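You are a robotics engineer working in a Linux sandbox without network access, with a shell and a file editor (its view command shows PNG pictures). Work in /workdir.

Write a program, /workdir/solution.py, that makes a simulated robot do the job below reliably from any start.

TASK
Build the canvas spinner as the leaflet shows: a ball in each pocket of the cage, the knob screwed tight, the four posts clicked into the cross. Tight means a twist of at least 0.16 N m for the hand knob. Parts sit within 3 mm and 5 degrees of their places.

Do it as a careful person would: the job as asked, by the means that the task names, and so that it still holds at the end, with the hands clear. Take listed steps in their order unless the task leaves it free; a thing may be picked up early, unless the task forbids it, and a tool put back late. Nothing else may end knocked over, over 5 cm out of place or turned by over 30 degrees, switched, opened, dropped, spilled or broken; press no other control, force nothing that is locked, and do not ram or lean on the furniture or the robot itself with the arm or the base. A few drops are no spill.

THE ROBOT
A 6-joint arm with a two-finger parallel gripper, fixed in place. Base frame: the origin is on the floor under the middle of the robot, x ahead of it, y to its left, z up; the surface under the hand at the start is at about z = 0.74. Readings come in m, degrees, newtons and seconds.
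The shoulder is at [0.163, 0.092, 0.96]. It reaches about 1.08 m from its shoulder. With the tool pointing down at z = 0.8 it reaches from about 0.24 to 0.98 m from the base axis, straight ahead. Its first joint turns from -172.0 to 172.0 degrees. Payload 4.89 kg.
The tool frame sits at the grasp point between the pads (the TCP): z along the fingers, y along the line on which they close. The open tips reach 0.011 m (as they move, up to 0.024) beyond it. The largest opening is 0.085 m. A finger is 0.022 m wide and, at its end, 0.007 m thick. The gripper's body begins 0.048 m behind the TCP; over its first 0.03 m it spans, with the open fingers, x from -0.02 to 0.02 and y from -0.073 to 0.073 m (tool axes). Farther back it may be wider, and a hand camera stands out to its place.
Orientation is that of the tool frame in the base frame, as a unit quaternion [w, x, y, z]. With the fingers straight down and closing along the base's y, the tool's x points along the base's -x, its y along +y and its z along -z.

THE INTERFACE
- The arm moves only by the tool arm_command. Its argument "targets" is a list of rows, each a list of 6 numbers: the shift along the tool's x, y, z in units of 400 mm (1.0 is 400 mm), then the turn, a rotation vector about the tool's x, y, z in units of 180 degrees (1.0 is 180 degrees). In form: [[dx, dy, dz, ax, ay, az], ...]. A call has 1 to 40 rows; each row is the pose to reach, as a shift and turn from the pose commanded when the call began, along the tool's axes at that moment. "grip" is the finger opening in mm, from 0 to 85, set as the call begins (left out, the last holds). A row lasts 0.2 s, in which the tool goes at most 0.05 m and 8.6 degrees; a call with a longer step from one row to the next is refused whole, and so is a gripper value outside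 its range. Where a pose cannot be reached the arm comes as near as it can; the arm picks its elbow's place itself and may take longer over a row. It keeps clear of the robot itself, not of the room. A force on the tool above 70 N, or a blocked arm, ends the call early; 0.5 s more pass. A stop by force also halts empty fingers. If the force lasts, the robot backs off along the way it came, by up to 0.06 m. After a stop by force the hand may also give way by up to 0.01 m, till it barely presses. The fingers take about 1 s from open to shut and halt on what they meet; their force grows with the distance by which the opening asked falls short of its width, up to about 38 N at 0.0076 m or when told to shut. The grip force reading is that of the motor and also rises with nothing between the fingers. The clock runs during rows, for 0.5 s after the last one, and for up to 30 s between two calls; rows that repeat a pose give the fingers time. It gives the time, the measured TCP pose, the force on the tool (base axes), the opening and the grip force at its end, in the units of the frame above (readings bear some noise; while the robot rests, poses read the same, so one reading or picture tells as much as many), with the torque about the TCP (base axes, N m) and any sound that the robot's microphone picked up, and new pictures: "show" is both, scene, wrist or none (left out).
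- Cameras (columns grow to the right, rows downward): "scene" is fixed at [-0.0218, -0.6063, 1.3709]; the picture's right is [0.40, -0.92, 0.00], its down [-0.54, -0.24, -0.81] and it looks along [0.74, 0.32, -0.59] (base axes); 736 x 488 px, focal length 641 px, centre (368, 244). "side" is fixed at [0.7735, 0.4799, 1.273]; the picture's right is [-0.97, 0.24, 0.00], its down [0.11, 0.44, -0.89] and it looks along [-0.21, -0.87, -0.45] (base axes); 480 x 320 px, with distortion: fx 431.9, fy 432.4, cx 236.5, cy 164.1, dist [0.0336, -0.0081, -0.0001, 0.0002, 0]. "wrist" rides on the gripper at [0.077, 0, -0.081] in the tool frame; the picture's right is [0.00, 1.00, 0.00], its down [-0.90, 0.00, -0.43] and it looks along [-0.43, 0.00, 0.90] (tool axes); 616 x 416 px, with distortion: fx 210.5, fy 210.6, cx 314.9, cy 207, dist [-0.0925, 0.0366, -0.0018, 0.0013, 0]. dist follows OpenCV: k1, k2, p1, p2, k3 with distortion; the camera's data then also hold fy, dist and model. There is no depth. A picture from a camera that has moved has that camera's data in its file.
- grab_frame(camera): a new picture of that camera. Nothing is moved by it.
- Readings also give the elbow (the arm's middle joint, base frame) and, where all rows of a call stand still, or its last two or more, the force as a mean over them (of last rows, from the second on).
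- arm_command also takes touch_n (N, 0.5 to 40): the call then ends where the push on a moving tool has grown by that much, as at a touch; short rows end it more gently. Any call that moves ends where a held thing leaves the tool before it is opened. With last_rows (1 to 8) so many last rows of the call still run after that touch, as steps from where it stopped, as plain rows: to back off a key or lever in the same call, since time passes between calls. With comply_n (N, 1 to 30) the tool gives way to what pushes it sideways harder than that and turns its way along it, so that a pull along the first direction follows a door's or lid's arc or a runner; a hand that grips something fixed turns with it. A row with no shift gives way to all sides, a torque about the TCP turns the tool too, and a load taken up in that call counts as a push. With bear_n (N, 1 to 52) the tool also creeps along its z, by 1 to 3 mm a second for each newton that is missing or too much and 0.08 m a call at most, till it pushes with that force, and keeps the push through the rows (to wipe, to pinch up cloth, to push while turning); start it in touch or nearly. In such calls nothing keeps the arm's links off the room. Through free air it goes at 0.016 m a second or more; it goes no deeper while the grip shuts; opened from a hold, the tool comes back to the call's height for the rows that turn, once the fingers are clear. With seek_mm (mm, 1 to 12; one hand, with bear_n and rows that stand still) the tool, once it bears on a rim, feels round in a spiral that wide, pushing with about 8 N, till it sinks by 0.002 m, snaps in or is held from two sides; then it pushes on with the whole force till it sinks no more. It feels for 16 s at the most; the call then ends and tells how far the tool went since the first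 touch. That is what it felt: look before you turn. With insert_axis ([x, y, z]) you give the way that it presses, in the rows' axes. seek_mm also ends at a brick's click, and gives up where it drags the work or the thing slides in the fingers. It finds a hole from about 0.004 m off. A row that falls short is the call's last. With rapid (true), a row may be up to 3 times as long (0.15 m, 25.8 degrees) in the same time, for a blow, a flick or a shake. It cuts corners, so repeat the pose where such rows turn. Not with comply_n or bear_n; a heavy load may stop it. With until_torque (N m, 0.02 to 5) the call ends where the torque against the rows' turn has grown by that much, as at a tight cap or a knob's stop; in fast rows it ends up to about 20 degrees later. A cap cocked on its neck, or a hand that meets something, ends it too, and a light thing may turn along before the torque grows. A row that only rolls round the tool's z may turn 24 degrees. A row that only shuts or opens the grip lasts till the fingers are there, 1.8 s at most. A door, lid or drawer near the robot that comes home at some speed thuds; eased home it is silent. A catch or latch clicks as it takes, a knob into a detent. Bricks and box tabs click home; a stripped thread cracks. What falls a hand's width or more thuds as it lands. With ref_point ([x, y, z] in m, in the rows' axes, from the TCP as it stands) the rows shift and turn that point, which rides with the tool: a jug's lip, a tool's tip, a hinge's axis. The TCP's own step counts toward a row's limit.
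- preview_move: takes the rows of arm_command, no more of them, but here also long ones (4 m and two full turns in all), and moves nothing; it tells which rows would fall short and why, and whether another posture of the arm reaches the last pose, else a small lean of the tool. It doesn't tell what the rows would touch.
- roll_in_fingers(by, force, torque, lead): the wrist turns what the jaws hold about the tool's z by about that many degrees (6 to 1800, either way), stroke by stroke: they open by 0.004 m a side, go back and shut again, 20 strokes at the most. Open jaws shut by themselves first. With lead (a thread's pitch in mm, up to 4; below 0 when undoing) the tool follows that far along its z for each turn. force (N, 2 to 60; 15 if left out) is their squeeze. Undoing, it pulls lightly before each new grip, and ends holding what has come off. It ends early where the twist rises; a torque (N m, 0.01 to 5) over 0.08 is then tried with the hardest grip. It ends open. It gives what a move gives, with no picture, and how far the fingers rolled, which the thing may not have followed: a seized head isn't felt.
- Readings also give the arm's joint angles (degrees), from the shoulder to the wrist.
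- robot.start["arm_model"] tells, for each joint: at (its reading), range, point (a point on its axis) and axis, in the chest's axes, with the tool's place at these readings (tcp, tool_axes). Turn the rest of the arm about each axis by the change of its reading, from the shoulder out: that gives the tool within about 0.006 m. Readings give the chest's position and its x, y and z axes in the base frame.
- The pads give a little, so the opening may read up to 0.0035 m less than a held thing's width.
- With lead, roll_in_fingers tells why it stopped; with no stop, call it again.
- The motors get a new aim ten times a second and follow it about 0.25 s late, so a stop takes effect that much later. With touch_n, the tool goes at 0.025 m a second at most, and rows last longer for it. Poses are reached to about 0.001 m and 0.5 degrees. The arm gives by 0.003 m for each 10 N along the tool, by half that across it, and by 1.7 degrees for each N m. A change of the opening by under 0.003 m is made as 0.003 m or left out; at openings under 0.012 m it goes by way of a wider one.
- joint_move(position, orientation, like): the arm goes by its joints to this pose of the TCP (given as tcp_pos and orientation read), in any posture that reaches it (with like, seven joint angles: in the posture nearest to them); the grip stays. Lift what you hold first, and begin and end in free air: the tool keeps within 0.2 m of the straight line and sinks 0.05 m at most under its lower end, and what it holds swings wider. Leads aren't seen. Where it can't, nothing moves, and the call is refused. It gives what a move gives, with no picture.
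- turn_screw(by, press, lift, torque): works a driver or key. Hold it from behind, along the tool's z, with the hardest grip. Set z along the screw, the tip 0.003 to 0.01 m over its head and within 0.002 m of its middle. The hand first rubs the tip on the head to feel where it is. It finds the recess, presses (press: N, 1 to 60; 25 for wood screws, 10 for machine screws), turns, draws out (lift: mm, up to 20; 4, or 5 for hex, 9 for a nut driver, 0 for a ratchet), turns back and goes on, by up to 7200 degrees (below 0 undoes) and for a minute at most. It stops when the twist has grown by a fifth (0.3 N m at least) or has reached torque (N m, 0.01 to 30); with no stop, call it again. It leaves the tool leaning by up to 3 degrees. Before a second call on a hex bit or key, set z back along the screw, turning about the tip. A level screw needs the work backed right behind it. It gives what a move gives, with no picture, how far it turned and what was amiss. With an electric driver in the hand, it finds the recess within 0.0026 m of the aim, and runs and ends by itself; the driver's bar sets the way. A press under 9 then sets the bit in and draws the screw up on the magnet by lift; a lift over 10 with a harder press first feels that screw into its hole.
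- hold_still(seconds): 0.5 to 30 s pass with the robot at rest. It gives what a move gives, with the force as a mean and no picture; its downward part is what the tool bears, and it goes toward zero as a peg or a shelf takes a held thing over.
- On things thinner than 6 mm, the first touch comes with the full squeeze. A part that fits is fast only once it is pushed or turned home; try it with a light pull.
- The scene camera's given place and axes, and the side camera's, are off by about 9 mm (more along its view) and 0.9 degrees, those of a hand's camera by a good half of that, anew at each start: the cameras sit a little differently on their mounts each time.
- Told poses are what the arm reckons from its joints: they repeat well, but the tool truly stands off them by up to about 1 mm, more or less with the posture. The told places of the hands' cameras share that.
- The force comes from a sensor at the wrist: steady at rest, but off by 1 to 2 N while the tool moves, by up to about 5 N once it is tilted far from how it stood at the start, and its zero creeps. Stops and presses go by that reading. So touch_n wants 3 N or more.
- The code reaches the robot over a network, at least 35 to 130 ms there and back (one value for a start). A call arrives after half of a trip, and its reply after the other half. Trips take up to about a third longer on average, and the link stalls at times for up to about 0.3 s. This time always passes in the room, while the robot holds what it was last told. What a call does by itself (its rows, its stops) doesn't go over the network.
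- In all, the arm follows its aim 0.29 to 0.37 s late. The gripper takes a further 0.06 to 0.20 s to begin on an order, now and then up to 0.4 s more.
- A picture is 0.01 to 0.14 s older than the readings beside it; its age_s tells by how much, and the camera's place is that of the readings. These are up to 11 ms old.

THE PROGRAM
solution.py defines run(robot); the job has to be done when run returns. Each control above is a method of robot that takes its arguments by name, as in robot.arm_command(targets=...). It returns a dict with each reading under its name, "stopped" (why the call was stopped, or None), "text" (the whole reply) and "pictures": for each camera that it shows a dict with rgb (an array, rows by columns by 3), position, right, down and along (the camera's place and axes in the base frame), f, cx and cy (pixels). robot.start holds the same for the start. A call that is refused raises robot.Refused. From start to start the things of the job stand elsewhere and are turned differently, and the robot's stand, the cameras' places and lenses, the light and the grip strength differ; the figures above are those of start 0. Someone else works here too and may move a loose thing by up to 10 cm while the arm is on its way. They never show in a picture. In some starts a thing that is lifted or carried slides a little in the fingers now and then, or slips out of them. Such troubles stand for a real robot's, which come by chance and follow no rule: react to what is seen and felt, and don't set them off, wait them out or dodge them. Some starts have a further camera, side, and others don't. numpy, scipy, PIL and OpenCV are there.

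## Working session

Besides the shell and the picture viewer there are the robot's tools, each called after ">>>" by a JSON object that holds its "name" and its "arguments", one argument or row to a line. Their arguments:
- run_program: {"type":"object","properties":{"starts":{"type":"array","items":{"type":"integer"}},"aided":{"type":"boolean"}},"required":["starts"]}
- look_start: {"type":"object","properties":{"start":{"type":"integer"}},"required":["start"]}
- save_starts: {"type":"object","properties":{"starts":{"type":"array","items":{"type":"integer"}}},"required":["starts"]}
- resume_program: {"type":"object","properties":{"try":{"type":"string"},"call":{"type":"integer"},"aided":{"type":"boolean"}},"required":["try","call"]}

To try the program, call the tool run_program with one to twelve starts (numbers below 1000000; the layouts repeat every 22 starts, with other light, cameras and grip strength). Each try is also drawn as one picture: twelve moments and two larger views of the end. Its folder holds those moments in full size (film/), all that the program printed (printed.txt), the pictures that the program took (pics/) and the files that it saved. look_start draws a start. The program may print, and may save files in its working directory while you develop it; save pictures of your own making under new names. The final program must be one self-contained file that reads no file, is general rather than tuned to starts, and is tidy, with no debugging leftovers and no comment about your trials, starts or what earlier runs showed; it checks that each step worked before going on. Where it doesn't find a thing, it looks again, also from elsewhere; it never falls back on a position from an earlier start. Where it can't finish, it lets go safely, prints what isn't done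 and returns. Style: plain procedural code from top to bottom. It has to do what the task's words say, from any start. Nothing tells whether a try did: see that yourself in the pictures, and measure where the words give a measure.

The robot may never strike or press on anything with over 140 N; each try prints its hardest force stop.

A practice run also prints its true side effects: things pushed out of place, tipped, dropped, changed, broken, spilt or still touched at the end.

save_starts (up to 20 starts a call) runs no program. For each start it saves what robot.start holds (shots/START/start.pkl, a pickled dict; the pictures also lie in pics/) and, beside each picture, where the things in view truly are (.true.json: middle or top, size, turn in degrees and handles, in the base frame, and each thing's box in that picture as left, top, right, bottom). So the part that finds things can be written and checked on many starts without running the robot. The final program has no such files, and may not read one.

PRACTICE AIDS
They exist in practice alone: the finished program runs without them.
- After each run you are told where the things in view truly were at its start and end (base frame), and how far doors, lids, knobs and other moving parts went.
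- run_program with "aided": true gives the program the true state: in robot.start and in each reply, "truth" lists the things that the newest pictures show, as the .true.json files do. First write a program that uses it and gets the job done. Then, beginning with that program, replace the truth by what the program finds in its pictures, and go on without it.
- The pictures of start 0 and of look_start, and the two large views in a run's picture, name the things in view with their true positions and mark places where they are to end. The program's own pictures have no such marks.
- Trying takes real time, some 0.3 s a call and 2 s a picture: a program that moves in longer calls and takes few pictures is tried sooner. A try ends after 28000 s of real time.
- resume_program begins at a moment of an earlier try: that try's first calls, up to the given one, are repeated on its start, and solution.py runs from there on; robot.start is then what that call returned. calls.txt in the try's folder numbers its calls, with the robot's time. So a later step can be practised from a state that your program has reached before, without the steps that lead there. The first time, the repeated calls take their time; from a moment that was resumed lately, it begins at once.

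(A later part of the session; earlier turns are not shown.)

View /workdir/runs/029_start458/film.png

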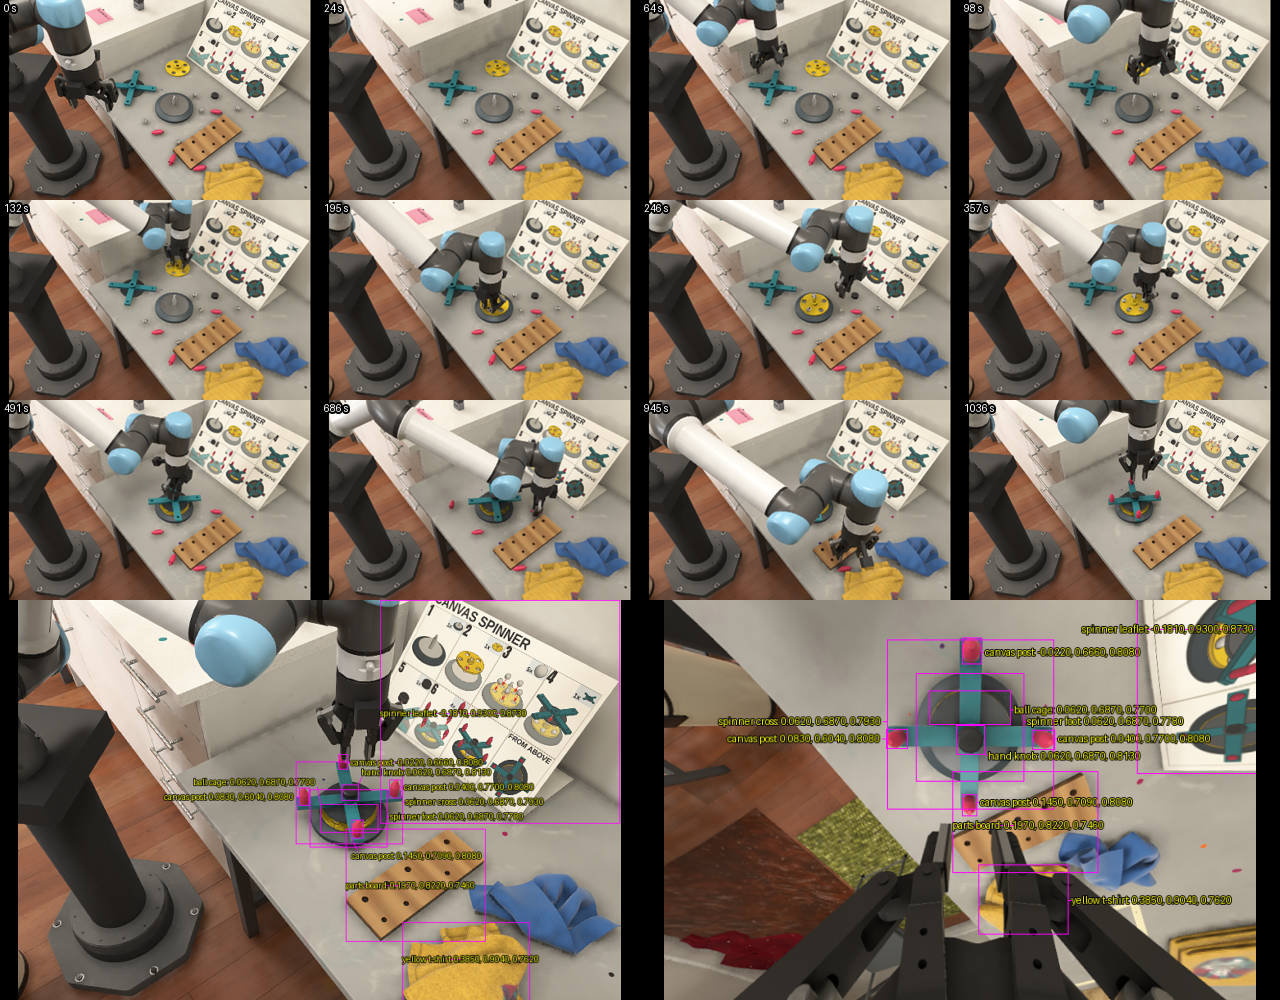

